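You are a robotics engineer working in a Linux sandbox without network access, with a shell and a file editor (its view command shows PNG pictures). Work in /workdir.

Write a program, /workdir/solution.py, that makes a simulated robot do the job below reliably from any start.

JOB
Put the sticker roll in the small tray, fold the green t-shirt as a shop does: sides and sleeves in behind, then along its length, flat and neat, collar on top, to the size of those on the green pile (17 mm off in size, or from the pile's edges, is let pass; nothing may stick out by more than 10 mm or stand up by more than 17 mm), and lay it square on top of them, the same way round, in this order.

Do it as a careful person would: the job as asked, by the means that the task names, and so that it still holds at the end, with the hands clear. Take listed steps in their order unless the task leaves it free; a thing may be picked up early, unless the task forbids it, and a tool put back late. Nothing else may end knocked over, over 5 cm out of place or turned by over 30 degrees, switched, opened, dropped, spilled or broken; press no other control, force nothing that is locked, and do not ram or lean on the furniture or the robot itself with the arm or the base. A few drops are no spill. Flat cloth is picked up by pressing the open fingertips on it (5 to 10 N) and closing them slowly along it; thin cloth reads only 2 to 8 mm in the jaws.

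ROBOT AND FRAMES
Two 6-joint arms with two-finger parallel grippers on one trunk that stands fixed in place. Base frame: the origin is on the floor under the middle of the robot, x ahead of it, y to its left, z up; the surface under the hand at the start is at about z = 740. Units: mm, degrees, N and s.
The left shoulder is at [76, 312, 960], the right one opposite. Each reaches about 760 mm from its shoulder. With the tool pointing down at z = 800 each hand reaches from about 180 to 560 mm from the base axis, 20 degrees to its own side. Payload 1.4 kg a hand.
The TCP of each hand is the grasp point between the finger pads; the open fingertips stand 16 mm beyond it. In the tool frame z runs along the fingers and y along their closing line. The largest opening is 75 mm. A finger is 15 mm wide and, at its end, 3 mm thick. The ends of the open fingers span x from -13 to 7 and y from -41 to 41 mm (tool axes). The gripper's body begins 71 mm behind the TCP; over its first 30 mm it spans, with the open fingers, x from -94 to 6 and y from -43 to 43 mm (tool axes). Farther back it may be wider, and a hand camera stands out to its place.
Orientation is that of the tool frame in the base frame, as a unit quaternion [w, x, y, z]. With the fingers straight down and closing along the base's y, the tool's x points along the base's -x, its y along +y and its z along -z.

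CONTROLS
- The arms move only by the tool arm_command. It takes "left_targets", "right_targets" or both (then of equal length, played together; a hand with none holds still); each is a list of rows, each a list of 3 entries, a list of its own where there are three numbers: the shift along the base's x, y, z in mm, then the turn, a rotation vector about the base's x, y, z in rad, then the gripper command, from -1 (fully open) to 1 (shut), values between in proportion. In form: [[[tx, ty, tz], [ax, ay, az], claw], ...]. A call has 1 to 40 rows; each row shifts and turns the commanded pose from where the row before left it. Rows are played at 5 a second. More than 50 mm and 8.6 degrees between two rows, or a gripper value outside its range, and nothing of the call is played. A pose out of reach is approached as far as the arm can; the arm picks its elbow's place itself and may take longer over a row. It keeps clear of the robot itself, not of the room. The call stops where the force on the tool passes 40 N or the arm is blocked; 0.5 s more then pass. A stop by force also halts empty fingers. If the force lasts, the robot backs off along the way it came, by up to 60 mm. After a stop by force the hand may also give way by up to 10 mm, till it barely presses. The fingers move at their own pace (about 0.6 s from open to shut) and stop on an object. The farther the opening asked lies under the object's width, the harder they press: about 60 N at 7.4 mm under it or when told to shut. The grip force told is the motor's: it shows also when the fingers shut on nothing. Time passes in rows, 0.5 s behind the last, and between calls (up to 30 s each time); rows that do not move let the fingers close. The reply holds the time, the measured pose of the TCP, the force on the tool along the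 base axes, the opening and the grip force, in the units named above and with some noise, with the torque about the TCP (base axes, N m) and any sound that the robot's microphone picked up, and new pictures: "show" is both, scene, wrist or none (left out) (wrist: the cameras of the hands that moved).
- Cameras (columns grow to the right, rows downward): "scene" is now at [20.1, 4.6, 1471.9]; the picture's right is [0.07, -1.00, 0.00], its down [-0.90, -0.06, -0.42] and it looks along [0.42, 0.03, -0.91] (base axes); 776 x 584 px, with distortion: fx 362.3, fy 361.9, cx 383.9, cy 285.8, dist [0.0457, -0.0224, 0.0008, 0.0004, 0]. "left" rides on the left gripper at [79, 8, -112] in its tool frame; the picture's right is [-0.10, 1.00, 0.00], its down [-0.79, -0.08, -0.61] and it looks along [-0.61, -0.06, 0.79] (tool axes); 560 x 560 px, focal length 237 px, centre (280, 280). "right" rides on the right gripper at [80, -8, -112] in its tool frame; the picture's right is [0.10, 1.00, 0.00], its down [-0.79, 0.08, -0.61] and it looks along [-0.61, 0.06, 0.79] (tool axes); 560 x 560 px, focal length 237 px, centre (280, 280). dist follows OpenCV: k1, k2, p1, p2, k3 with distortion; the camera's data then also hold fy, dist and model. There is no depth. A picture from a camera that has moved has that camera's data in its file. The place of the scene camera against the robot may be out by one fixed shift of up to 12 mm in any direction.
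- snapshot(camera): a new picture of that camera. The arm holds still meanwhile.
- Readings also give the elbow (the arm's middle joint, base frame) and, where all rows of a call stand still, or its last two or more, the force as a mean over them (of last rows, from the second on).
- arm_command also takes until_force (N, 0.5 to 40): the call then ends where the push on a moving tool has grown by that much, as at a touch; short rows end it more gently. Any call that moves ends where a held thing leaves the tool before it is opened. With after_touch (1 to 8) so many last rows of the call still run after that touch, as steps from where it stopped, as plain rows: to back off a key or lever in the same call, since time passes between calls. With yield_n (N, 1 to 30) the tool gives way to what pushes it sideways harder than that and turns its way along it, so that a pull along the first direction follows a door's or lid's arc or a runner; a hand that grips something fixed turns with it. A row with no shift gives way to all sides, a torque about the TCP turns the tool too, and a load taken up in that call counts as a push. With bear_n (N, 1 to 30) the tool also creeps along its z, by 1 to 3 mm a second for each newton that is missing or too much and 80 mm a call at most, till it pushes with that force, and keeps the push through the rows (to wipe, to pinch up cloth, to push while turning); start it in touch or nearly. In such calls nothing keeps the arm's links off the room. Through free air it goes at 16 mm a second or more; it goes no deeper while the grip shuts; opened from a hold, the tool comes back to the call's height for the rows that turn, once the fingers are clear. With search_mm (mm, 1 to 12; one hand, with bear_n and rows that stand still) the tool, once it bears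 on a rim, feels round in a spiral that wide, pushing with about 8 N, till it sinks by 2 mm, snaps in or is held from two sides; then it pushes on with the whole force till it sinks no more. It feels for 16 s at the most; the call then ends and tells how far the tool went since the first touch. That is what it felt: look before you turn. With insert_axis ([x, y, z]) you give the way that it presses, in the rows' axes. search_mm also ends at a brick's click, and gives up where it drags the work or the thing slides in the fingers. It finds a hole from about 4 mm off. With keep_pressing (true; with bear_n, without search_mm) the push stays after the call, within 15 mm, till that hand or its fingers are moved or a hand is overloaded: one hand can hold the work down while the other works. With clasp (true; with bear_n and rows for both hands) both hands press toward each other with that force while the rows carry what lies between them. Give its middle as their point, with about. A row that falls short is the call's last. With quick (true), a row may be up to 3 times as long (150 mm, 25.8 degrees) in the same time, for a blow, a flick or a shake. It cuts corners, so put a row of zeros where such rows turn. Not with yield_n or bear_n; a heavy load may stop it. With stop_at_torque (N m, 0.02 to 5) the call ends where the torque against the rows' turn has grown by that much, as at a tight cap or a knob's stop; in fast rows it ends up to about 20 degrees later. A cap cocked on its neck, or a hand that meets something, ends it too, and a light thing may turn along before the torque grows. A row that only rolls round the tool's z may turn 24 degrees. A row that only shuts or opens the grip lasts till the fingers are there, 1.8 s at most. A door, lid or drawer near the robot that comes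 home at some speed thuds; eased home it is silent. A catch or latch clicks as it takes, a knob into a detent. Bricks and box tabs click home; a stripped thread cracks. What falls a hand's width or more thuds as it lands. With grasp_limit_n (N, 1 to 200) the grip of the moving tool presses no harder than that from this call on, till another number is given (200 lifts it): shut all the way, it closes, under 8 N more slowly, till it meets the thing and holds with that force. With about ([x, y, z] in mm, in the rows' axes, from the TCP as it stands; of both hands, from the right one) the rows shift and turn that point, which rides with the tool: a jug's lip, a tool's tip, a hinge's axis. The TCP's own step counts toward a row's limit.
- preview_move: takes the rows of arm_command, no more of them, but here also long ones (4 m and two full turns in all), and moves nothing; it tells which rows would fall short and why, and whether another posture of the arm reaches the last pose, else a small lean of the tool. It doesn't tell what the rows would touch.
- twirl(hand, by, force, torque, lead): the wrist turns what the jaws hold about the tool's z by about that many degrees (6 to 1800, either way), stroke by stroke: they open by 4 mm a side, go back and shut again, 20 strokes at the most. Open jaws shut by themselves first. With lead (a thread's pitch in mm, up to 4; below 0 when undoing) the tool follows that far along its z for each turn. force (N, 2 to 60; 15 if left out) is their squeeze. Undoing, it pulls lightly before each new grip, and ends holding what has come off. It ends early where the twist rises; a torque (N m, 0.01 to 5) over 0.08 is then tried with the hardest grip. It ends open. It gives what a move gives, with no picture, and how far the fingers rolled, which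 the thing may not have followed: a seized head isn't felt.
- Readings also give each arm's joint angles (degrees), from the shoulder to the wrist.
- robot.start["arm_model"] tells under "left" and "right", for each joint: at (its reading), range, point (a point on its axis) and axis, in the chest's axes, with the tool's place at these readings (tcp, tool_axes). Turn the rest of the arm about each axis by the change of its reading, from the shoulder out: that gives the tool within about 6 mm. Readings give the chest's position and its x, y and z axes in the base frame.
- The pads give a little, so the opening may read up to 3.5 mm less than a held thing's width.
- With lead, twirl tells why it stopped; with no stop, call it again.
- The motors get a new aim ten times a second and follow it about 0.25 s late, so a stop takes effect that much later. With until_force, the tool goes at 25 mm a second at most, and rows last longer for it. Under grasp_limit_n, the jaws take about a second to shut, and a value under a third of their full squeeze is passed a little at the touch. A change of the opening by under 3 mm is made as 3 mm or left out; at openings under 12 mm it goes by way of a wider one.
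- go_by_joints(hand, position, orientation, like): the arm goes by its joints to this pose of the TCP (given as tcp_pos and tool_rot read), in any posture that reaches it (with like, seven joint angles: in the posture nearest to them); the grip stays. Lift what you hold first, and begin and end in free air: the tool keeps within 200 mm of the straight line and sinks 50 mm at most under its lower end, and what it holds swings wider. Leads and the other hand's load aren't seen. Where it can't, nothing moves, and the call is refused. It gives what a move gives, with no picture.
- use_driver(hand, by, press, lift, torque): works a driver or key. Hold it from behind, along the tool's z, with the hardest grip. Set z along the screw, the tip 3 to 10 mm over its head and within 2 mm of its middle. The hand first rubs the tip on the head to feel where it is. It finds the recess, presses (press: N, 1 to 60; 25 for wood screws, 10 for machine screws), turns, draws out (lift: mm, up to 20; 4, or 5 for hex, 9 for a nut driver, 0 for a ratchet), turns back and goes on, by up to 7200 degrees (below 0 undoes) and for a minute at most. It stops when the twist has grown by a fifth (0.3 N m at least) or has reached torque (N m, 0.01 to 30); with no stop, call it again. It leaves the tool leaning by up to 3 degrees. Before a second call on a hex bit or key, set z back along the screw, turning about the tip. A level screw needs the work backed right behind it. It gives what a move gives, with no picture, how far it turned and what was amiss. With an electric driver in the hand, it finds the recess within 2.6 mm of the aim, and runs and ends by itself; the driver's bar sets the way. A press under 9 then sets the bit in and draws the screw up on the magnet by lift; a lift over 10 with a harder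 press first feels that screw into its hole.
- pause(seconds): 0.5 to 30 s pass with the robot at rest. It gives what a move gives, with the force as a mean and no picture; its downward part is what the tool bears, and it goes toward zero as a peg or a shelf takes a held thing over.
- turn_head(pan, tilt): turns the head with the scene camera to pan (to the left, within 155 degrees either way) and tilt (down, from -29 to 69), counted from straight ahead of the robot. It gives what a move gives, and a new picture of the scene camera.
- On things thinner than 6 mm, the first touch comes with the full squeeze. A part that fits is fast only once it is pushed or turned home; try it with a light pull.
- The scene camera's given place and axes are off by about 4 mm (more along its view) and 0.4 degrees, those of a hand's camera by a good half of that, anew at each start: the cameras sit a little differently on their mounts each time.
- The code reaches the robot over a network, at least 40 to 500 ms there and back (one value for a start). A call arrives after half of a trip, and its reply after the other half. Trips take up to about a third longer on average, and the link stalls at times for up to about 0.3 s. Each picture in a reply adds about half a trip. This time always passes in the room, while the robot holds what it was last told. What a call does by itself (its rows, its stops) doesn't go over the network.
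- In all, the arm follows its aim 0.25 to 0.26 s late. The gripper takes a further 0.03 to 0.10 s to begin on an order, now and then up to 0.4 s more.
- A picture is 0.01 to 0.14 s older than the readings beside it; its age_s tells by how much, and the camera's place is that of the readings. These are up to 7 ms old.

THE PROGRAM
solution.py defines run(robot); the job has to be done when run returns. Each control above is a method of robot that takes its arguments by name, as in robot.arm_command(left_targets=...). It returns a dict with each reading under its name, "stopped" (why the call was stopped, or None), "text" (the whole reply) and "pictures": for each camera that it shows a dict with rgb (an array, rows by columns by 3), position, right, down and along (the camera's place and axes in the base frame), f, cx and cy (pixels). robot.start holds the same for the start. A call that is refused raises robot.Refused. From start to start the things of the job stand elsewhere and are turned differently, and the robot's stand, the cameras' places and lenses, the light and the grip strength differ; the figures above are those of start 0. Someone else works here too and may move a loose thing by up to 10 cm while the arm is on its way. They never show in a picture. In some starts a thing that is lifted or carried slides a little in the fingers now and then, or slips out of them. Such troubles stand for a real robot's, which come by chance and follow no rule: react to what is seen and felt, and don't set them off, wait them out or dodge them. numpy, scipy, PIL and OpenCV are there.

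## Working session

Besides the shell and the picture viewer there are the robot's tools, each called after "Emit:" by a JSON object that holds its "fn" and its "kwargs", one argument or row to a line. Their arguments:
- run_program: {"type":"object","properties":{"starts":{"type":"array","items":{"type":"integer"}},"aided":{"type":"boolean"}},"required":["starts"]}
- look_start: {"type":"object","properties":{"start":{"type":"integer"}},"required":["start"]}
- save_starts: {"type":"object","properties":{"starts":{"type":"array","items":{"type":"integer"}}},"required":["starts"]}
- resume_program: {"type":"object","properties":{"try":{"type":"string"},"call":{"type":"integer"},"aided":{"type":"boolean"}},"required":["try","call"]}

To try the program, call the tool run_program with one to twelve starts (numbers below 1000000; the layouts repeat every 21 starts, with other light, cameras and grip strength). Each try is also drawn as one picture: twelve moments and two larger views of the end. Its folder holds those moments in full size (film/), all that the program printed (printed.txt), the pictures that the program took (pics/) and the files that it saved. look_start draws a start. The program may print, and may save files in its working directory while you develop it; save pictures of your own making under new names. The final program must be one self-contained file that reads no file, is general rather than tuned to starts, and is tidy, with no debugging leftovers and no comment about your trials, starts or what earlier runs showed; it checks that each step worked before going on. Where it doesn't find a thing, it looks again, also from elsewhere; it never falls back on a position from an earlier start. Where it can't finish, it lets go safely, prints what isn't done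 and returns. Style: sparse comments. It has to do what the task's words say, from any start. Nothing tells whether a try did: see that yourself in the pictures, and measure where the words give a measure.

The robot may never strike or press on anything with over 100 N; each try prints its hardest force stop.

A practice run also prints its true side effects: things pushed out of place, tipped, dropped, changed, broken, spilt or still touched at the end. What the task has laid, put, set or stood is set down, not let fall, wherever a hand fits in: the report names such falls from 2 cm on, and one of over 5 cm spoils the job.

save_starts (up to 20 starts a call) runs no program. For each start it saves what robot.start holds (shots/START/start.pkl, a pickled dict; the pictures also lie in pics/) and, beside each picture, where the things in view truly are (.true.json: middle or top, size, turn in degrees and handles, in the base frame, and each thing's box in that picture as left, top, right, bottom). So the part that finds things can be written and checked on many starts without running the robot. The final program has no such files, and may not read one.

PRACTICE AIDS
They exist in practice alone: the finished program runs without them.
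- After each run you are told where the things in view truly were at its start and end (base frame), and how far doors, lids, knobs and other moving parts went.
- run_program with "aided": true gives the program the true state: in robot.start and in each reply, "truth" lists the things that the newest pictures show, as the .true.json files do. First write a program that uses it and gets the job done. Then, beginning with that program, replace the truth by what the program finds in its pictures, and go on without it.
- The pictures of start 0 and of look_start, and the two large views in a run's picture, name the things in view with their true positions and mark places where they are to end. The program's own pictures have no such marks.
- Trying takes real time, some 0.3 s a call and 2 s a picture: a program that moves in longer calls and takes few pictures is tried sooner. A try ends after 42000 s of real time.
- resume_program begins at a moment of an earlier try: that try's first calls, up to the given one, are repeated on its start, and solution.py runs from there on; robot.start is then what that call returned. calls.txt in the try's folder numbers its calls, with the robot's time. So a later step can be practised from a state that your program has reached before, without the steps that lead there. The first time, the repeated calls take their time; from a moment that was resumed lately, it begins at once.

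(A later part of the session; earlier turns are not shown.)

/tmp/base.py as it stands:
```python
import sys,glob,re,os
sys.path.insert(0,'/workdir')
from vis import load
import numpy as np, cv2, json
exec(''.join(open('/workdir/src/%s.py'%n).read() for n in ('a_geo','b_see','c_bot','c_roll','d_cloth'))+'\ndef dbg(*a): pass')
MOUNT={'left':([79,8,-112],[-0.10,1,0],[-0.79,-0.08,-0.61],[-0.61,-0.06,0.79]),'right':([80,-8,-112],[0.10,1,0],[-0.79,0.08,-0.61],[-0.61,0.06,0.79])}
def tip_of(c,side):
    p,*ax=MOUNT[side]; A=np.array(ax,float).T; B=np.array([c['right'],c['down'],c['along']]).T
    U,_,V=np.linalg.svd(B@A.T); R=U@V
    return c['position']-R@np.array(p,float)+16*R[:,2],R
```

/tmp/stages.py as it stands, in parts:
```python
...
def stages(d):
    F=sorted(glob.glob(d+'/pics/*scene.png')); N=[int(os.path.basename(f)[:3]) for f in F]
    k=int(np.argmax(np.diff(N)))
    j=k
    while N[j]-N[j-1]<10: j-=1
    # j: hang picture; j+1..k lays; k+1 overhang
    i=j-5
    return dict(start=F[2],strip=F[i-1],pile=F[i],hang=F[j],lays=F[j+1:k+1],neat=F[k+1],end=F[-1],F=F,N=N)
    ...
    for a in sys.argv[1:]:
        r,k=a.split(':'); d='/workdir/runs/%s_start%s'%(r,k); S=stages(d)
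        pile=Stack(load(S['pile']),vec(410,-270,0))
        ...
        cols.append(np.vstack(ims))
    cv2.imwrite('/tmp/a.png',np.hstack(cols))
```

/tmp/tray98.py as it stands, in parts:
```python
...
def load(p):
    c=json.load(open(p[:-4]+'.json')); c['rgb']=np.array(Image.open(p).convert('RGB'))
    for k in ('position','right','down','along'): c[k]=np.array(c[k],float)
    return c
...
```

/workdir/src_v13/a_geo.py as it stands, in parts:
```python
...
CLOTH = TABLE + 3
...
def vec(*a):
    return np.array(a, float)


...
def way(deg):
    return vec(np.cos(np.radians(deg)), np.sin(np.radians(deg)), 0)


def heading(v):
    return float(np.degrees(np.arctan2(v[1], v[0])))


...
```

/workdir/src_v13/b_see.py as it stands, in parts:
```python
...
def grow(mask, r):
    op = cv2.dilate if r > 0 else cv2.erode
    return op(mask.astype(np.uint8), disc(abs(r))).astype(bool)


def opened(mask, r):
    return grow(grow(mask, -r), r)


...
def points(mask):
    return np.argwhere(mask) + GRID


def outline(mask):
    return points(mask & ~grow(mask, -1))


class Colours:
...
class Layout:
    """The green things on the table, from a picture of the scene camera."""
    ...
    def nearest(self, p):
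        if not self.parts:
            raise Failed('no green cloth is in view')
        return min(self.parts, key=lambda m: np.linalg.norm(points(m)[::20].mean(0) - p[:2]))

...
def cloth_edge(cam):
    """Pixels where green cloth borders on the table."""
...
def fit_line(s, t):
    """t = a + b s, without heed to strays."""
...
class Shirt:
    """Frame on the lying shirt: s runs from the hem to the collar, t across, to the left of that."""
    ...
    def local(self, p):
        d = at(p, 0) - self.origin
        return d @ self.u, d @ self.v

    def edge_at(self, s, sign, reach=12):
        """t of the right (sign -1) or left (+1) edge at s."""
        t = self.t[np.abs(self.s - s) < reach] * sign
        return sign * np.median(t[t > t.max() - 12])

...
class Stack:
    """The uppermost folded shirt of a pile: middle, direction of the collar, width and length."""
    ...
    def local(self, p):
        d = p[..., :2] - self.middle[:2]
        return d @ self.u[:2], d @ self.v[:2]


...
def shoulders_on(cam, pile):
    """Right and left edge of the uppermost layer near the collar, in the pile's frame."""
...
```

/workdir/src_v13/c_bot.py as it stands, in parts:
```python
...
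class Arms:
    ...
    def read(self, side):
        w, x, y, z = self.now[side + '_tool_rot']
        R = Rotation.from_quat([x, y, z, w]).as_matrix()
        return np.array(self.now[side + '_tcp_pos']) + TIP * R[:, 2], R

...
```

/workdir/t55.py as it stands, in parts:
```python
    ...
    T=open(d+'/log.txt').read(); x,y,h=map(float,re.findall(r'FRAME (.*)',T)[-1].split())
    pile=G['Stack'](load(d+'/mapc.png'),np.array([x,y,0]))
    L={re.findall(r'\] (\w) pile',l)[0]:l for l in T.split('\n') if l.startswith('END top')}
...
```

```bash
cd /workdir; python3 /tmp/wstat.py 045 2>/dev/null; grep -h "^STRIP one" runs/044_start*/log.txt | cut -c1-200; diff /tmp/solution_v10.py /tmp/solution_v11.py; ls -d runs/04[5-9]* runs/05[0-2]* | tr '\n' ' '; for i in 1 2 3 4 5 6 7 8 9; do echo "== x$i"; head -12 src/x$i.py | cut -c1-120; done
```

```text
045_100 one ([258, 253, 256], 91, 9) strip [170, 164, 161, 159, 167] spot 75/88 lay [172] end [159, 155, 168, 175] b [-5, 4, -8, -5] dL 0 dW -12
045_101 one ([252, 250, 252], 91, 10) strip [166, 164, 164, 164, 169] spot 78/88 lay [179] end [158, 161, 173, 172] b [-4, -1, -11, 1] dL -5 dW -9
045_102 one ([255, 251, 254], 93, 8) strip [167, 167, 166, 165, 169] spot 78/88 lay [180, 181] end [164, 159, 165, 168] b [-2, 2, 3, -5] dL 0 dW -2
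045_103 one ([257, 255, 254], 90, 8) strip [172, 167, 165, 163, 175] spot 79/89 lay [197] end [165, 168, 183, 189] b [-3, -7, -8, 12] dL -10 dW 3
045_104 one ([255, 256, 256], 92, 10) strip [173, 170, 168, 170, 178] spot 84/88 lay [193] end [158, 165, 173, 182] b [-1, -1, 6, -13] dL -2 dW -6
045_105 one ([263, 256, 256], 90, 9) strip [168, 165, 163, 165, 171] spot 79/88 lay [176] end [162, 159, 170, 176] b [-11, -3, -8, -5] dL -13 dW -12
045_114 one ([261, 255, 256], 93, 10) strip [167, 165, 167, 168, 181] spot 87/85 lay [193] end [162, 165, 181, 183] b [6, 0, 1, -3] dL 5 dW -1
/045_95 one ([241, 242, 248], 89, 12) strip [174, 174, 174, 174, 183] spot 85/91 lay [201] end [167, 172, 188, 190] b [2, -9, -2, 7] dL -7 dW 4
/045_96 one ([255, 250, 250], 91, 10) strip [189, 181, 173, 174, 178] spot 82/93 lay [189, 198] end [174, 168, 198, 206] b [-13, -1, 7, 14] dL -13 dW 20
/045_97 one ([253, 250, 251], 91, 10) strip [173, 172, 170, 172, 182] spot 86/89 lay [189] end [165, 168, 184, 193] b [1, -1, 5, 0] dL 0 dW 4
/045_98 one ([263, 261, 261], 100, 8) strip [169, 174, 171, 173, 179] spot 89/86 lay [197] end [165, 171, 185, 189] b [-2, -11, -1, 3] dL -12 dW 2
/045_99 one ([250, 256, 258], 90, 10) strip [176, 163, 161, 159, 163] spot 79/82 lay [180, 174] end [156, 161, 168, 179] b [2, -4, -4, -5] dL -2 dW -9
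STRIP one at [457, 37] 9 [[-128, 127], [-127, 127], [-128, 127], [-128, 175], [-130, 151]] spot [329, -37] len 438 own [[1, 126], [10, -67], [354, 10], [331, 161]] neck [430, -38] top 766.0
STRIP one at [450, 40] 10 [[-128, 124], [-124, 124], [-125, 126], [-124, 183], [-126, 152]] spot [330, -36] len 446 own [[-9, 118], [-2, -70], [342, 7], [317, 172]] neck [422, -38] top 768.0
STRIP one at [452, 39] 12 [[-130, 128], [-126, 127], [-128, 126], [-130, 179], [-133, 147]] spot [334, -41] len 448 own [[1, 126], [7, -61], [355, 12], [336, 187]] neck [429, -36] top 765.0
STRIP one at [446, 40] 10 [[-129, 125], [-123, 124], [-125, 125], [-127, 181], [-129, 142]] spot [331, -38] len 447 own [[-2, 118], [4, -74], [352, 6], [339, 180]] neck [429, -41] top 765.0
STRIP one at [488, -4] 11 [[-127, 126], [-126, 126], [-127, 126], [-127, 168], [-131, 143]] spot [335, -39] len 440 own [[-11, 126], [-7, -55], [331, 13], [317, 170]] neck [409, -33] top 769.0
STRIP one at [456, 33] 9 [[-130, 126], [-126, 126], [-126, 125], [-127, 189], [-129, 149]] spot [333, -39] len 447 own [[-1, 120], [6, -69], [353, 16], [320, 183]] neck [429, -36] top 764.0
STRIP one at [454, 35] 10 [[-121, 120], [-121, 123], [-125, 125], [-128, 179], [-133, 148]] spot [332, -39] len 443 own [[-2, 115], [9, -57], [356, 9], [317, 144]] neck [429, -44] top 765.0
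STRIP one at [461, 40] 11 [[-127, 125], [-127, 127], [-129, 128], [-132, 157], [-135, 139]] spot [329, -36] len 440 own [[-6, 128], [5, -60], [349, 9], [325, 150]] neck [421, -34] top 770.0
STRIP one at [450, 32] 11 [[-122, 122], [-123, 123], [-124, 123], [-125, 184], [-127, 138]] spot [330, -39] len 440 own [[-8, 127], [4, -70], [350, 24], [332, 196]] neck [422, -32] top 762.0
STRIP one at [454, 43] 10 [[-130, 128], [-127, 128], [-128, 128], [-130, 185], [-132, 157]] spot [336, -40] len 453 own [[-5, 124], [3, -64], [349, 10], [318, 176]] neck [424, -37] top 765.0
STRIP one at [444, 39] 11 [[-130, 127], [-126, 126], [-126, 126], [-128, 186], [-130, 162]] spot [333, -38] len 451 own [[-18, 130], [-11, -58], [337, 18], [305, 173]] neck [411, -31] top 764.0
STRIP one at [462, 28] 7 [[-130, 126], [-126, 126], [-126, 126], [-129, 126], [-132, 121]] spot [331, -39] len 446 own [[2, 126], [7, -65], [357, 11], [341, 115]] neck [430, -36] top 764.0
954c954
< FIRST_FOLD, SECOND_FOLD = (90, 99), (174, 195)
---
> FIRST_FOLD, SECOND_FOLD = (93, 95), (173, 188)
1300c1300
<         if beyond[2:].sum() < 9:
---
>         if beyond[2:].sum() < TOLERANCE - 2:
runs/045_start100 runs/045_start101 runs/045_start102 runs/045_start103 runs/045_start104 runs/045_start105 runs/045_start114 runs/045_start95 runs/045_start96 runs/045_start97 runs/045_start98 runs/045_start99 runs/046_start106 runs/046_start107 runs/046_start108 runs/046_start109 runs/046_start110 runs/046_start111 runs/046_start112 runs/046_start113 runs/046_start115 runs/046_start117 runs/046_start119 runs/046_start126 runs/047_start109 runs/048_start109 runs/049_start109 runs/050_start109 runs/051_start109 runs/052_start109 == x1


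def dbg_setup(robot):
    dbg('PARAM', dbg_layout(robot), {})
== x2


def run(robot):
    arms = Arms(robot)
    rng = np.random.default_rng(1)
    data = []
    base = {'left': vec(400, 160, 900), 'right': vec(400, -160, 900)}
    for i in range(40):
        if i % 8 == 0:
            base = {s: vec(rng.uniform(300, 470), rng.uniform(130, 300) * np.sign(SHOULDER[s][1]), rng.uniform(880, 950)
        amp = (40, 40, 15, 6)[i % 4]
        poses = {s: (base[s] + rng.uniform(-amp, amp, 3), tool(heading(SHOULDER[s] - base[s]) + rng.uniform(-amp, amp) /
== x3


TAG = ['']


class Fake(Shirt):
    def __init__(self, real, centre, h, half):
        self.__dict__.update(real.__dict__)
        self.u, self.v = way(h), way(h + 90)
        self.origin = at(centre, 0) - 225 * self.u
        self.h = half

== x4


def tuck_x(arms, pile, sign, places, stroke, opening=24):
    R = tool(heading(-sign * pile.v), 8)

    def beside(s, gap, height):
        return at(pile.middle + s * pile.u + sign * (PILE_WIDTH / 2 + 7 + gap - 5 * (sign < 0)) * pile.v, PILE_TOP + hei

    arms.travel({'right': (beside(places[0], 42, 100), R)}, opening=opening)
    arms.trace('right', [beside(places[0], 42, 25), beside(places[0], 42, -12)], R, step=25, level=True)
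    for s in places:
        arms.trace('right', [beside(s, *point) for point in stroke[:-1]], R, step=10, level=True)
== x5


def run(robot):
    arms = Arms(robot)
    def say(tag):
        T = arms.now.get('truth', [])
        print(tag, arms.now['right_tcp_pos'], arms.now['right_contact_force'], arms.width('right'), [(t['centre'], t.get
    say('before')
    for dz in (6, 8, 12, 16, 20):
        arms.nudge({'right': dz * UP}, [0], show='both')
        say('up')
== x6


def run(robot):
    print(robot.start['right_tcp_pos'], robot.start['right_gripper_width'], robot.start['right_contact_force'])
    robot.snapshot(camera='right')
== x7


def run(robot):
    arms = Arms(robot)
    def say(tag):
        T = arms.now.get('truth', [])
        print(tag, arms.now['right_tcp_pos'], arms.now['right_contact_force'], arms.width('right'), [(t['centre'], t.get
        return [t['top_z'] for t in T if t['name'] == 'green t-shirt'][0] > 760
    arms.fingers(['right'], [0], grasp_limit_n=20)
    def go(*rows):
        arms.now = robot.arm_command(right_targets=[[list(map(float, d)), np.radians(r).tolist(), 1] for d, r in rows], 
    Z = (0, 0, 0)
== x8


ROWS = [[[1.118748357839834, 1.67704959366469, 26.364026743827054], [0.008733930487937485, -0.00963760911933912, -3.9113


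def run(robot):
    g = ROWS[0][2]
    up = lambda z: [[0, 0, z], [0, 0, 0], g]
    for part in [up(4)] * 5, [up(4)] * 4, [[[2.2, 3.4, 17], [2 * a for a in ROWS[0][1]], g]] + ROWS[2:]:
        r = robot.arm_command(right_targets=part, show='wrist')
        print(r['right_tcp_pos'], r['right_contact_force'], [(t['centre'], t.get('tilt'), t.get('foot_top_z'), t.get('to
== x9


def run(robot):
    arms = Arms(robot)
    stow_roll(arms)
```

```bash
cd /workdir; cat > /tmp/skew.py <<'E'
__name__='x'
exec(open('/tmp/stages.py').read())
def slope(top,pile):
    s,t=pile.local(outline(top.mask))
    foot=(s<s.min()+32)&(np.abs(t)<62)
    a,b=fit_line(t[foot],s[foot])
    body=(s>-85)&(s<70)
    sd=[fit_line(s[body&h],t[body&h]) for h in (t<0,t>0)]
    return -np.degrees(b), np.degrees(sd[0][1]+sd[1][1])/2, (sd[0][0]+sd[1][0])/2+2.5
for r in sys.argv[1:]:
    out=[]
    for d in sorted(glob.glob('/workdir/runs/%s_start*'%r)):
        try:
            if r=='044':
                pile=Stack(load(d+'/mapc.png'),vec(410,-270,0)); neat=d+'/end_s.png'; sf=d+'/mapc.png'
            else:
                S=stages(d); pile=Stack(load(S['pile']),vec(410,-270,0)); neat=S['neat']; sf=S['strip']
            L=Layout(load(sf),CLOTH+5); strip=Shirt(L,L.nearest(vec(450,50)),way(8))
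            P=points(grow(strip.mask,-10)&(L.colours.hue<0.05))-strip.origin[:2]; ps,pt=P@strip.u[:2],P@strip.v[:2]
            k=np.abs(ps-(strip.local(strip.spot)[0]-37))<22
            pr=-np.degrees(np.polyfit(pt[k],ps[k],1)[0])
            h=(strip.s<20)&(np.abs(strip.t)<65); hs=-np.degrees(fit_line(strip.t[h],strip.s[h])[1])
            c=[np.mean([strip.edge_at(s,1),strip.edge_at(s,-1)]) for s in (30,205,380)]
            f,sd,off=slope(Stack(load(neat),pile.middle,794),pile)
            out.append((f,sd,f-sd,off,pr,hs,np.degrees((c[2]-c[0])/350),heading(pile.u),heading(strip.u)))
            print(d[-12:],'fold %.1f sides %.1f diff %.1f off %.0f | print %.1f hem %.1f axis %.1f pile %.0f strip %.0f'%out[-1])
        except Exception as e: print(d,repr(e))
    print(r,'mean',np.mean(out,0).round(1),'sd',np.std(out,0).round(1))
    ALL=globals().get('ALL',[])+out
print(np.corrcoef(np.array(ALL).T)[:3].round(2))
E
python3 /tmp/skew.py 044 045 046 054 055 2>/dev/null
```

```text
/044_start34 fold -2.9 sides -1.6 diff -1.4 off 1 | print -1.5 hem 1.4 axis 0.2 pile 7 strip 9
/044_start68 fold -1.7 sides 1.7 diff -3.4 off 9 | print -2.2 hem 2.0 axis 0.5 pile 7 strip 11
/044_start74 fold -6.0 sides -3.5 diff -2.5 off -1 | print -0.7 hem 1.6 axis 0.9 pile -2 strip 10
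/044_start75 fold -1.4 sides -0.7 diff -0.7 off 4 | print -0.6 hem 0.8 axis -0.5 pile 8 strip 10
/044_start77 fold 0.9 sides 2.2 diff -1.3 off -2 | print -0.7 hem 1.6 axis 0.1 pile -6 strip 11
/044_start79 fold 0.8 sides -0.3 diff 1.1 off -0 | print -2.0 hem 3.0 axis -0.2 pile 16 strip 8
/044_start80 fold -0.9 sides 0.7 diff -1.5 off -0 | print 4.5 hem 3.3 axis -0.1 pile -16 strip 8
/044_start83 fold 0.1 sides -0.5 diff 0.6 off -1 | print -0.6 hem -0.0 axis 0.2 pile 6 strip 11
/044_start84 fold -2.6 sides -4.2 diff 1.5 off -2 | print 1.3 hem 4.1 axis 0.6 pile 6 strip 10
/044_start86 fold 1.2 sides 0.9 diff 0.3 off 4 | print 0.9 hem 3.1 axis 1.3 pile 7 strip 8
/044_start93 fold 0.6 sides 2.1 diff -1.5 off 9 | print 0.6 hem 2.6 axis -0.3 pile 11 strip 12
/044_start94 fold -7.7 sides -3.1 diff -4.6 off -2 | print -0.2 hem 5.6 axis 0.1 pile 9 strip 5
044 mean [-1.6 -0.5 -1.1  1.5 -0.1  2.4  0.2  4.5  9.6] sd [2.7 2.1 1.8 3.9 1.7 1.5 0.5 8.2 1.7]
045_start100 fold -5.2 sides -2.9 diff -2.3 off 4 | print -1.1 hem 1.0 axis 0.1 pile 18 strip 7
045_start101 fold -1.9 sides 0.8 diff -2.6 off 3 | print -1.1 hem 1.2 axis 0.2 pile -16 strip 8
045_start102 fold -6.0 sides -7.2 diff 1.3 off -4 | print 1.1 hem 3.0 axis 0.4 pile 15 strip 7
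045_start103 fold 2.7 sides 4.9 diff -2.2 off 5 | print -2.4 hem -2.8 axis 1.2 pile 12 strip 9
045_start104 fold 0.7 sides -3.9 diff 4.6 off -5 | print -1.8 hem -0.1 axis -0.3 pile 5 strip 12
045_start105 fold -1.0 sides 0.3 diff -1.3 off 1 | print -3.9 hem -0.9 axis -0.1 pile 5 strip 9
045_start114 fold -4.0 sides -4.0 diff -0.0 off 0 | print -2.4 hem 0.1 axis 0.0 pile 11 strip 9
/045_start95 fold -1.3 sides -2.8 diff 1.5 off 4 | print -1.2 hem 1.8 axis -0.1 pile -3 strip 10
/045_start96 fold 2.1 sides 1.5 diff 0.6 off -2 | print -1.6 hem 1.6 axis -1.1 pile 8 strip 10
/045_start97 fold -5.6 sides -3.6 diff -1.9 off 3 | print -0.2 hem 2.0 axis 0.6 pile 7 strip 10
/045_start98 fold 0.9 sides -2.7 diff 3.6 off 6 | print -5.0 hem -0.7 axis -0.8 pile -2 strip 10
/045_start99 fold 2.9 sides 3.1 diff -0.2 off -5 | print 6.9 hem 6.0 axis 2.7 pile -3 strip 7
045 mean [-1.3 -1.4  0.1  0.8 -1.1  1.   0.2  4.8  9. ] sd [3.1 3.3 2.2 3.8 2.9 2.1 0.9 9.1 1.5]
046_start106 fold 1.4 sides 1.9 diff -0.5 off 2 | print -3.5 hem -2.5 axis -0.0 pile 9 strip 9
046_start107 fold -1.3 sides -2.5 diff 1.2 off 2 | print -6.6 hem -2.5 axis -0.1 pile 7 strip 10
/workdir/runs/046_start108 IndexError('list index out of range')
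/workdir/runs/046_start109 Failed('the outline of the pile does not show')
046_start110 fold -0.0 sides -1.7 diff 1.7 off 6 | print 3.3 hem 3.3 axis 0.2 pile 7 strip 10
046_start111 fold -5.0 sides 0.4 diff -5.4 off 4 | print -1.8 hem 1.3 axis 0.7 pile 7 strip 9
046_start112 fold -0.4 sides 2.4 diff -2.7 off 2 | print -0.3 hem 1.7 axis 0.6 pile 21 strip 9
046_start113 fold -9.9 sides -6.4 diff -3.5 off 4 | print 1.7 hem 4.9 axis 1.0 pile 2 strip 7
046_start115 fold -3.7 sides -6.4 diff 2.7 off -3 | print 1.5 hem 3.6 axis -0.1 pile 10 strip 6
046_start117 fold 2.3 sides 1.8 diff 0.4 off 2 | print 0.8 hem 2.1 axis 0.4 pile 7 strip 10
046_start119 fold 4.2 sides 2.2 diff 2.1 off 7 | print 1.1 hem 0.4 axis 1.3 pile -3 strip 10
046_start126 fold -0.3 sides -2.1 diff 1.8 off -5 | print -1.2 hem 1.9 axis -1.1 pile 5 strip 10
046 mean [-1.3 -1.1 -0.2  2.1 -0.5  1.4  0.3  7.2  8.9] sd [3.8 3.2 2.6 3.5 2.7 2.3 0.6 5.9 1.4]
054_start127 fold -1.5 sides -0.9 diff -0.6 off 3 | print 0.9 hem 1.5 axis 1.1 pile 9 strip 8
054_start128 fold -1.7 sides 2.0 diff -3.7 off 7 | print -1.7 hem 2.5 axis 1.1 pile 8 strip 5
054_start129 fold -2.5 sides 2.7 diff -5.2 off -1 | print 2.1 hem 1.7 axis 1.0 pile 5 strip 7
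054_start130 fold -0.1 sides -6.5 diff 6.3 off 0 | print 1.0 hem 1.4 axis 0.9 pile 13 strip 6
054_start131 fold -0.2 sides 0.6 diff -0.8 off -2 | print -0.3 hem 1.2 axis -0.2 pile 7 strip 9
054_start132 fold 4.0 sides 4.7 diff -0.8 off 2 | print 0.8 hem 0.9 axis 0.2 pile 7 strip 9
054_start133 fold -1.9 sides -1.9 diff 0.0 off 4 | print -4.5 hem -2.1 axis -0.4 pile 20 strip 11
054_start134 fold -1.8 sides -3.0 diff 1.2 off -1 | print -1.0 hem 1.8 axis 0.6 pile 3 strip 7
054_start135 fold 0.1 sides 0.7 diff -0.6 off 9 | print 0.7 hem 2.6 axis 1.2 pile 10 strip 7
054_start136 fold -7.0 sides 0.3 diff -7.3 off -1 | print 0.3 hem 4.0 axis 0.1 pile 7 strip 7
054_start137 fold -10.1 sides 0.2 diff -10.3 off 4 | print 1.2 hem 1.6 axis 0.9 pile -2 strip 8
054_start138 fold -5.0 sides 1.9 diff -6.9 off 3 | print -1.8 hem -0.2 axis -0.1 pile 9 strip 10
054 mean [-2.3  0.1 -2.4  2.3 -0.2  1.4  0.5  8.   7.9] sd [3.5 2.8 4.3 3.3 1.7 1.4 0.5 5.1 1.6]
055_start139 fold -3.9 sides -0.4 diff -3.5 off 9 | print 0.3 hem 1.4 axis 0.3 pile 6 strip 10
055_start140 fold -1.2 sides 1.0 diff -2.2 off 1 | print -3.2 hem 4.5 axis 0.6 pile -3 strip 10
055_start141 fold 4.6 sides 1.9 diff 2.7 off -2 | print -0.6 hem 2.7 axis 0.6 pile -1 strip 8
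055_start142 fold -5.0 sides -4.4 diff -0.6 off 1 | print 0.2 hem 3.3 axis 0.0 pile 18 strip 8
055_start143 fold -0.2 sides 1.0 diff -1.1 off 1 | print -0.1 hem 2.4 axis 0.0 pile -16 strip 9
055_start144 fold -2.1 sides -3.2 diff 1.2 off 3 | print -0.2 hem 0.2 axis 0.6 pile 14 strip 5
055_start145 fold 12.3 sides 6.5 diff 5.8 off 3 | print -0.7 hem 2.9 axis 0.5 pile 12 strip 11
055_start146 fold 2.0 sides 1.1 diff 1.0 off 5 | print 0.9 hem -0.8 axis -0.2 pile 6 strip 12
055_start147 fold -2.2 sides 0.5 diff -2.8 off 5 | print 1.2 hem 4.1 axis 0.9 pile 6 strip 8
055_start148 fold 2.9 sides -2.5 diff 5.4 off -1 | print -1.8 hem 3.4 axis 0.3 pile 11 strip 8
055_start149 fold 2.6 sides 0.5 diff 2.1 off 7 | print -1.2 hem 0.1 axis 0.5 pile 9 strip 8
055_start150 fold 3.4 sides 6.3 diff -2.9 off -5 | print 2.7 hem 0.2 axis -1.2 pile 4 strip 11
055 mean [ 1.1  0.7  0.4  2.2 -0.2  2.   0.3  5.5  9. ] sd [4.5 3.1 3.  3.8 1.4 1.7 0.5 8.5 1.7]
[[ 1.    0.6   0.62 -0.   -0.01 -0.2  -0.05 -0.05  0.35]
 [ 0.6   1.   -0.25  0.18  0.09 -0.15  0.08 -0.18  0.32]
 [ 0.62 -0.25  1.   -0.17 -0.1  -0.09 -0.14  0.12  0.12]]
```

```bash
cd /workdir; ls runs/055_start145/pics | grep png | tr '\n' ' '; cat > /tmp/v2.py <<'E'
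__name__='x'
exec(open('/tmp/stages.py').read())
rows=[]
for k in sys.argv[1:]:
    r,k=k.split(':')
    S=stages('/workdir/runs/%s_start%s'%(r,k))
    j=S['F'].index(S['hang']); f=S['F'][j-1]
    a=[cv2.resize(cv2.imread(g)[130:410,280:620],(560,460),interpolation=cv2.INTER_CUBIC) for g in (f,S['hang'])]
    b=[cv2.resize(cv2.imread(g),(460,460)) for s in ('left','right') for g in glob.glob(f.replace('scene',s))]
    rows.append(np.hstack(a+b))
cv2.imwrite('/tmp/a.png',np.vstack(rows))
E
python3 /tmp/v2.py 055:145 055:147 046:113
```

```text
000_left.png 000_right.png 000_scene.png 005_scene.png 006_scene.png 008_left.png 010_left.png 015_left.png 025_left.png 034_scene.png 036_right.png 039_right.png 043_right.png 052_right.png 056_right.png 065_scene.png 066_scene.png 070_left.png 070_right.png 070_scene.png 072_left.png 072_right.png 072_scene.png 094_scene.png 098_left.png 098_right.png 098_scene.png 100_left.png 100_right.png 100_scene.png 121_scene.png 122_scene.png 124_right.png 124_scene.png 134_scene.png 135_scene.png 136_scene.png 140_left.png 140_right.png 140_scene.png 142_left.png 142_right.png 142_scene.png 152_left.png 152_right.png 152_scene.png 154_left.png 154_right.png 154_scene.png 183_scene.png 187_scene.png 277_scene.png 278_scene.png 280_right.png 280_scene.png 284_scene.png 286_right.png 286_scene.png 290_scene.png 292_right.png 292_scene.png 296_scene.png 298_right.png 298_scene.png 
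```

View /tmp/a.png

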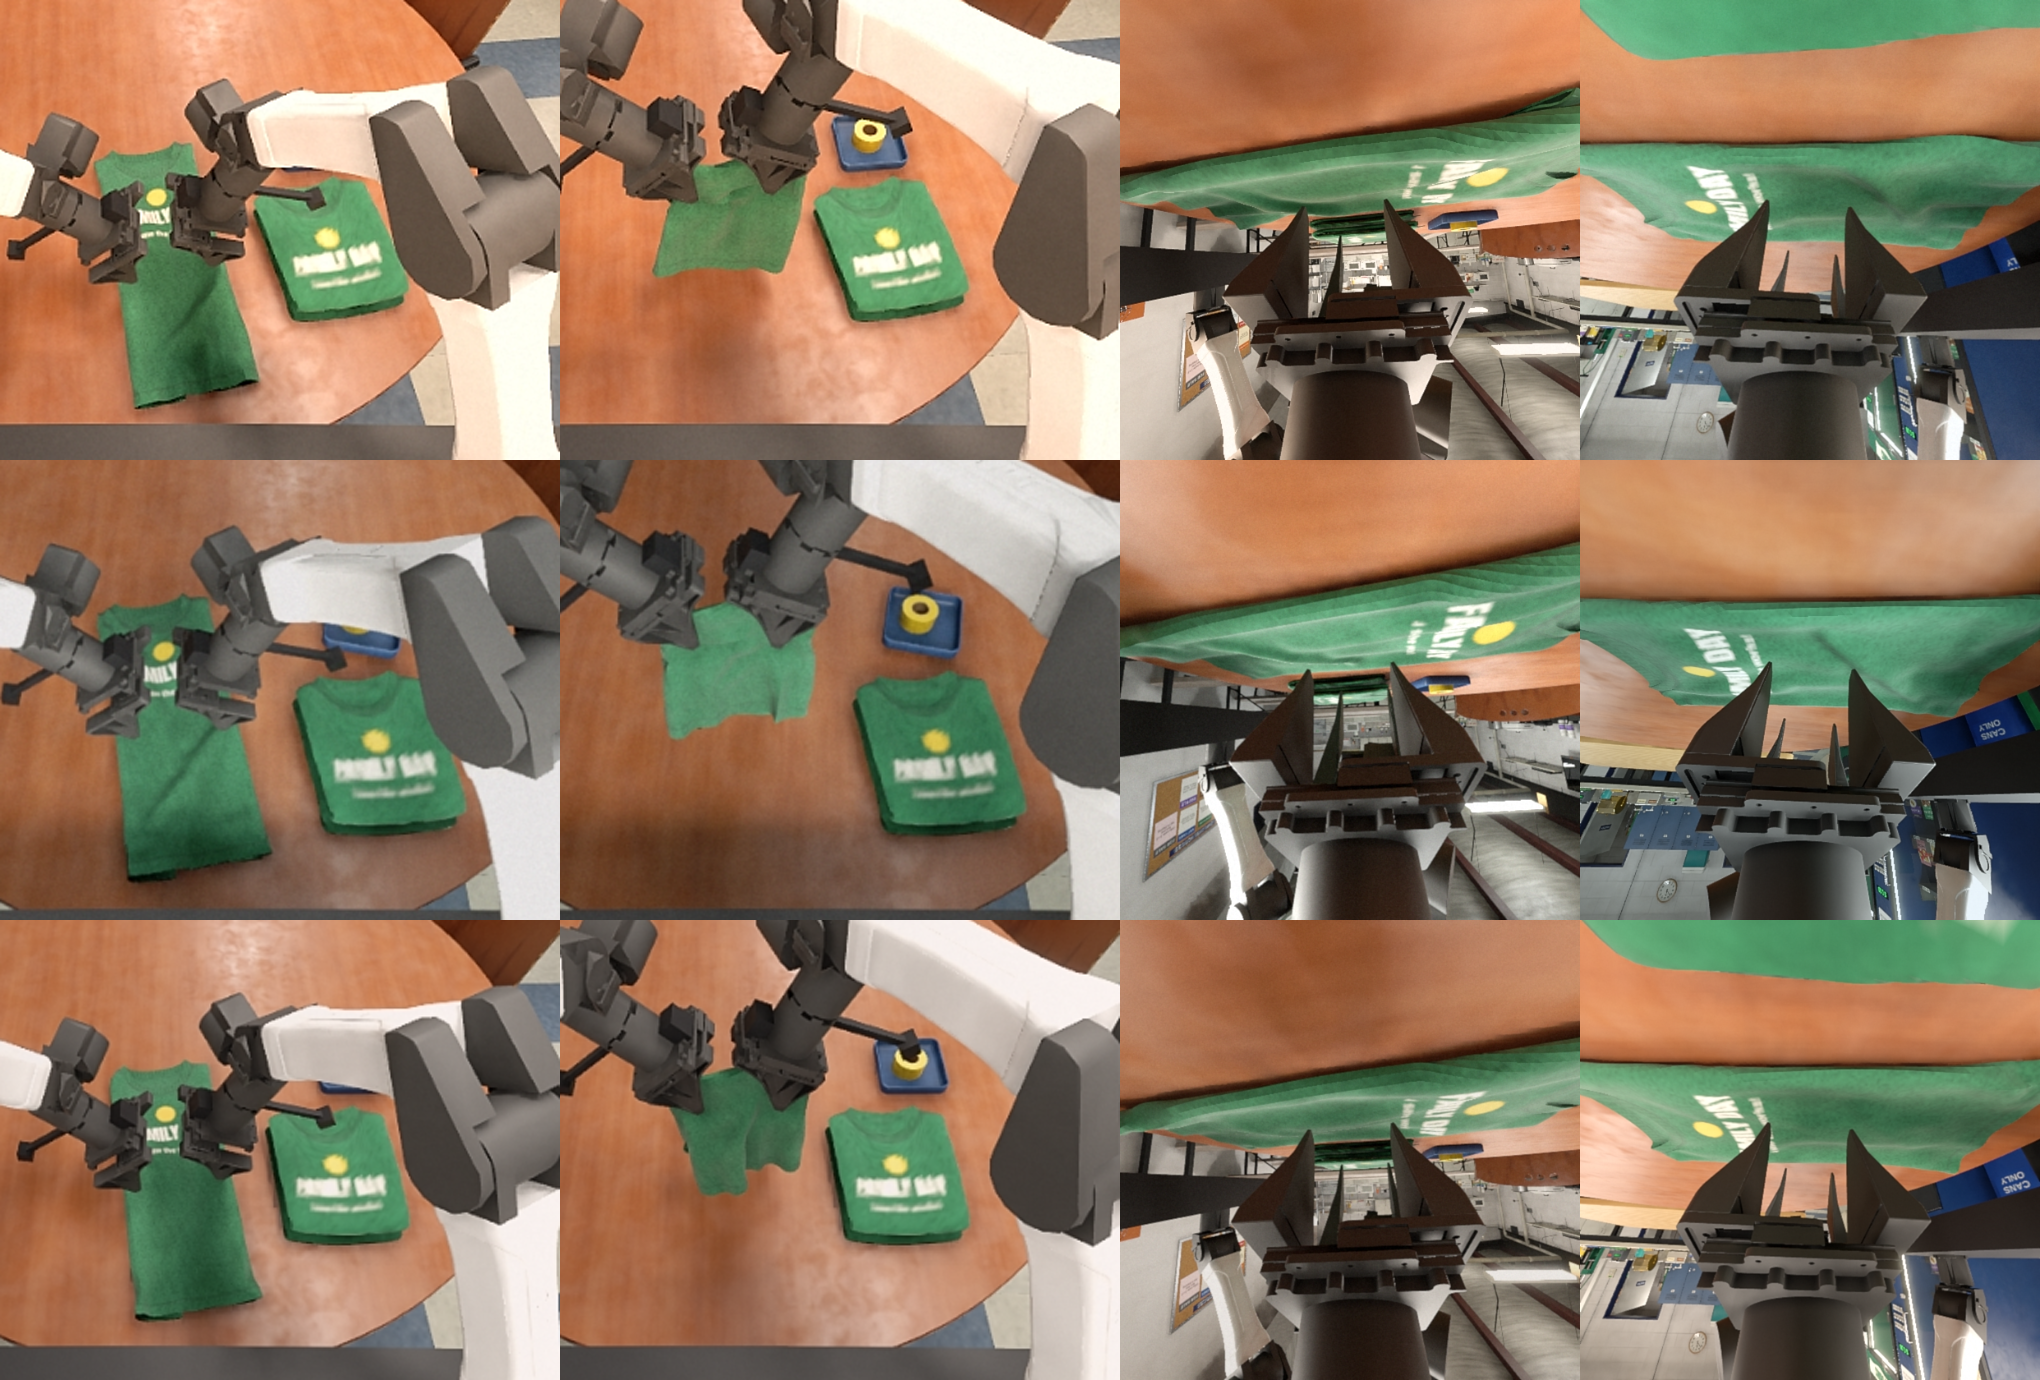

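```bash
cd /workdir; cat > /tmp/v3.py <<'E'
exec(open('/tmp/base.py').read())
ims=[]
for f in ['070_left','072_right','100_left','100_right','152_left','152_right','154_left','154_right']:
    c=load('runs/055_start145/pics/%s.png'%f); C=Colours(c['rgb']); o=c['rgb'].copy()
    w=opened(C.wood,2); o[w]=o[w]*0.5+vec(0,0,120)
    for u,v in cloth_edge(c): cv2.circle(o,(int(u),int(v)),1,(255,255,0),-1)
    ims.append(cv2.resize(o[...,::-1],(480,480)))
cv2.imwrite('/tmp/a.png',np.vstack([np.hstack(ims[:4]),np.hstack(ims[4:])]))
E
python3 /tmp/v3.py
```

```text
(no output)
```

View /tmp/a.png

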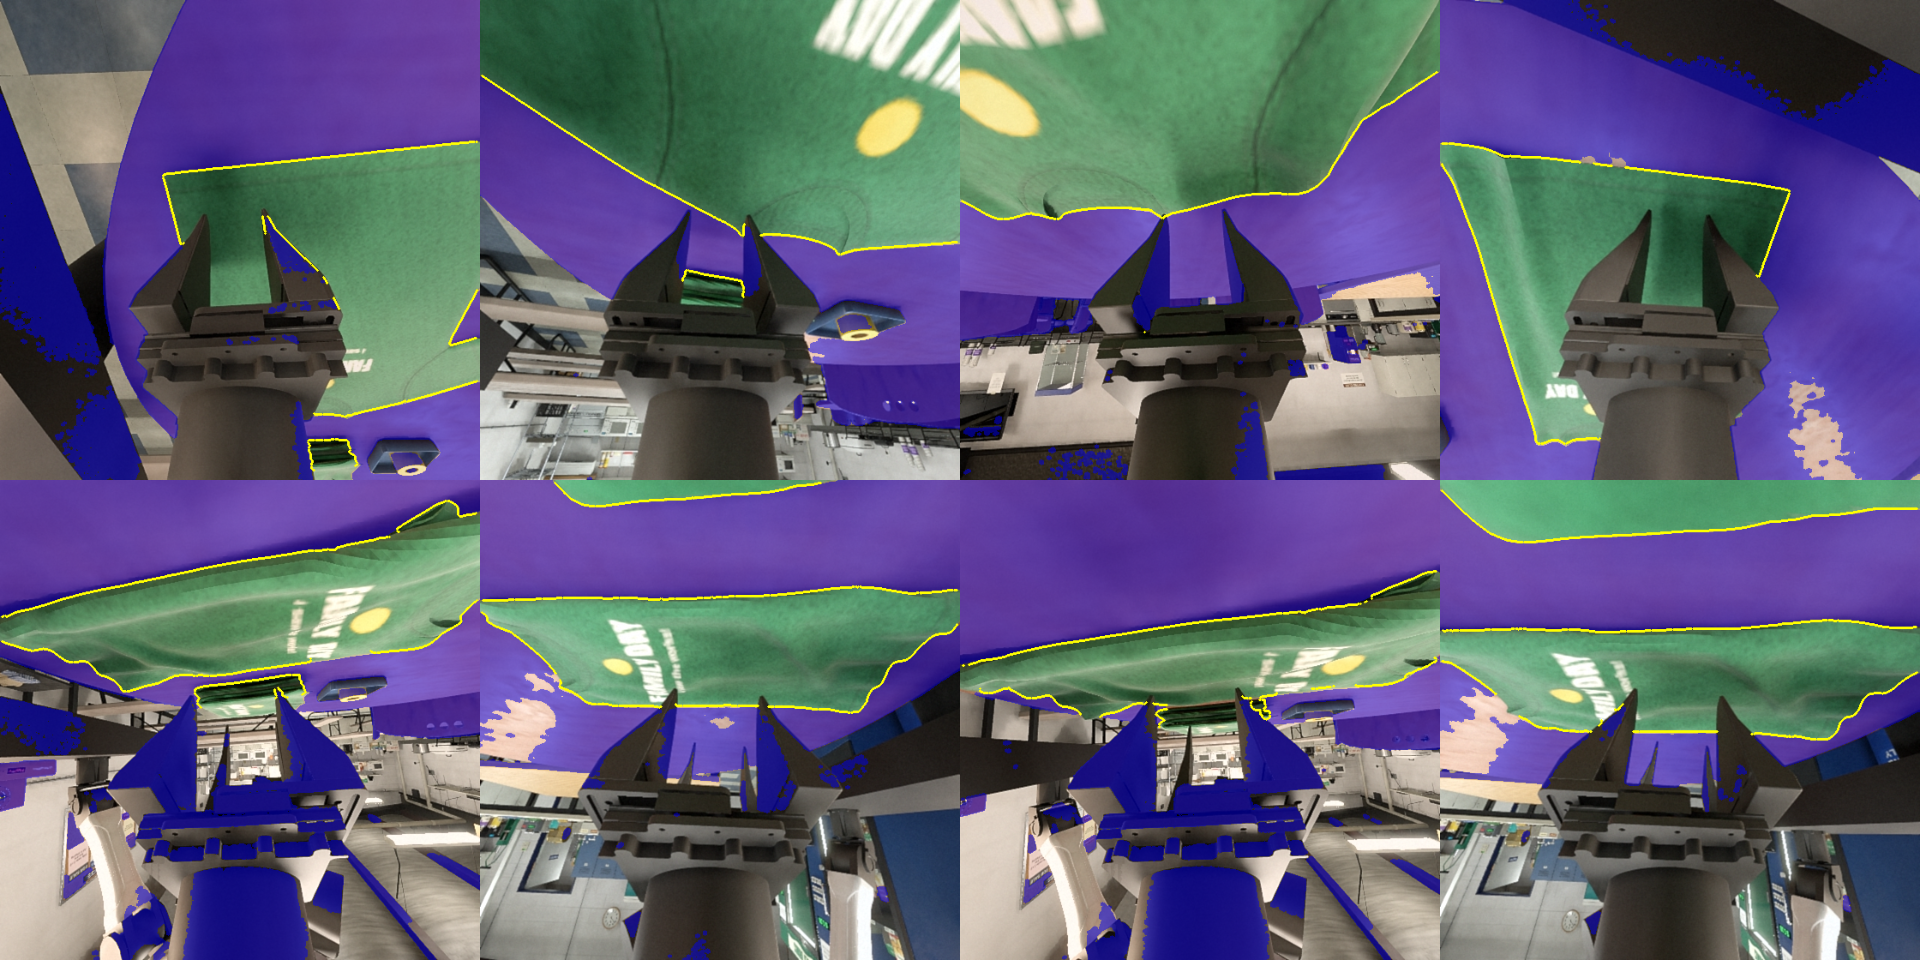

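```bash
cd /workdir; cat > /tmp/v4.py <<'E'
__name__='x'
exec(open('/tmp/stages.py').read())
for r in sys.argv[1:]:
    for d in sorted(glob.glob('/workdir/runs/%s_start*'%r)):
        try:
            S=stages(d); pile=Stack(load(S['pile']),vec(410,-270,0))
            under=pile.local(points(pile.whole))[1].max()
            def ext(f):
                s,t=pile.local(points(opened(Layout(load(f),pile.middle[2]).nearest(pile.middle),3))); i=t.argmax(); return int(t[i]),int(s[i])
            print(d[-12:],'under %d'%under,[(np.round(shoulders_on(load(f),pile)).astype(int).tolist(),ext(f)) for f in S['lays']],'neat',ext(S['neat']))
        except Exception as e: print(d,repr(e))
E
python3 /tmp/v4.py 045 046 054 055 2>/dev/null; grep -l "has been moved" runs/*/printed.txt; grep -l VACATED runs/*/log.txt
```

```text
045_start100 under 101 [([-90, 83], (101, 62))] neat (105, -103)
045_start101 under 89 [([-88, 91], (98, 63))] neat (96, 31)
045_start102 under 99 [([-106, 74], (99, 64)), ([-98, 83], (99, 64))] neat (101, -107)
045_start103 under 95 [([-93, 104], (96, 83))] neat (101, 73)
045_start104 under 97 [([-106, 87], (97, 58))] neat (98, -108)
045_start105 under 95 [([-96, 81], (95, 41))] neat (98, -100)
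045_start114 under 100 [([-103, 90], (100, 61))] neat (99, -106)
/045_start95 under 93 [([-99, 102], (95, 101))] neat (97, 81)
/045_start96 under 96 [([-109, 80], (101, 71)), ([-106, 92], (118, 80))] neat (104, 76)
/045_start97 under 95 [([-100, 89], (95, 58))] neat (96, 58)
/045_start98 under 94 [([-101, 96], (93, 61))] neat (98, -98)
/045_start99 under 93 [([-81, 99], (103, 72)), ([-90, 85], (96, 85))] neat (92, -101)
046_start106 under 97 [([-91, 96], (97, 57))] neat (97, 59)
046_start107 under 97 [([-99, 86], (97, 59))] neat (99, -102)
/workdir/runs/046_start108 IndexError('list index out of range')
/workdir/runs/046_start109 Failed('the outline of the pile does not show')
046_start110 under 97 [([-87, 84], (97, 57))] neat (99, -107)
046_start111 under 97 [([-92, 97], (97, 56))] neat (98, 57)
046_start112 under 102 [([-83, 102], (100, 16)), ([-95, 92], (99, -2))] neat (105, -106)
046_start113 under 95 [([-90, 87], (94, 48)), ([-91, 87], (95, 57))] neat (102, -107)
046_start115 under 97 [([-107, 76], (97, 58)), ([-103, 89], (98, 60))] neat (103, -93)
046_start117 under 96 [([-85, 92], (96, 59)), ([-89, 90], (96, 58))] neat (100, -102)
046_start119 under 93 [([-86, 81], (92, 61))] neat (95, -107)
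046_start126 under 97 [([-106, 77], (97, 56)), ([-100, 85], (103, 77))] neat (99, -98)
054_start127 under 97 [([-91, 86], (97, 61))] neat (99, 59)
054_start128 under 97 [([-94, 96], (98, 56))] neat (101, 82)
054_start129 under 100 [([-87, 109], (103, 70)), ([-99, 93], (97, -14))] neat (102, -103)
054_start130 under 103 [([-103, 76], (100, -21)), ([-99, 87], (100, -21))] neat (104, -104)
054_start131 under 97 [([-106, 77], (98, 58)), ([-95, 91], (110, 76))] neat (103, 63)
054_start132 under 96 [([-86, 94], (95, 71)), ([-93, 94], (95, 78))] neat (97, 56)
054_start133 under 102 [([-93, 89], (99, -39))] neat (105, -105)
054_start134 under 95 [([-107, 80], (95, 51)), ([-97, 91], (95, 50))] neat (97, -2)
054_start135 under 94 [([-91, 92], (94, 59))] neat (98, -103)
054_start136 under 97 [([-94, 94], (97, 57))] neat (100, -107)
054_start137 under 93 [([-97, 95], (93, 58))] neat (96, 91)
054_start138 under 98 [([-87, 107], (101, 92)), ([-97, 98], (98, 60))] neat (99, -106)
055_start139 under 94 [([-85, 108], (101, 101)), ([-98, 103], (95, 100))] neat (105, 73)
055_start140 under 95 [([-86, 103], (98, 97)), ([-92, 98], (95, 59))] neat (97, -102)
055_start141 under 94 [([-97, 88], (93, 64)), ([-94, 88], (94, 65))] neat (97, -80)
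055_start142 under 99 [([-98, 68], (99, 63)), ([-89, 79], (99, 64))] neat (101, -102)
055_start143 under 91 [([-90, 91], (91, 52))] neat (92, 48)
055_start144 under 95 [([-104, 69], (95, 56)), ([-99, 83], (96, 63))] neat (96, -104)
055_start145 under 94 [([-81, 82], (116, 24))] neat (111, 22)
055_start146 under 97 [([-90, 89], (97, 58))] neat (96, 57)
055_start147 under 95 [([-87, 91], (96, 58)), ([-91, 91], (96, 57))] neat (100, -104)
055_start148 under 98 [([-103, 78], (98, 62)), ([-99, 82], (98, 62))] neat (100, 60)
055_start149 under 98 [([-88, 80], (98, 59))] neat (100, -101)
055_start150 under 99 [([-106, 104], (103, 49))] neat (98, -102)
runs/026_start0/printed.txt
runs/026_start2/printed.txt
runs/055_start145/printed.txt
```

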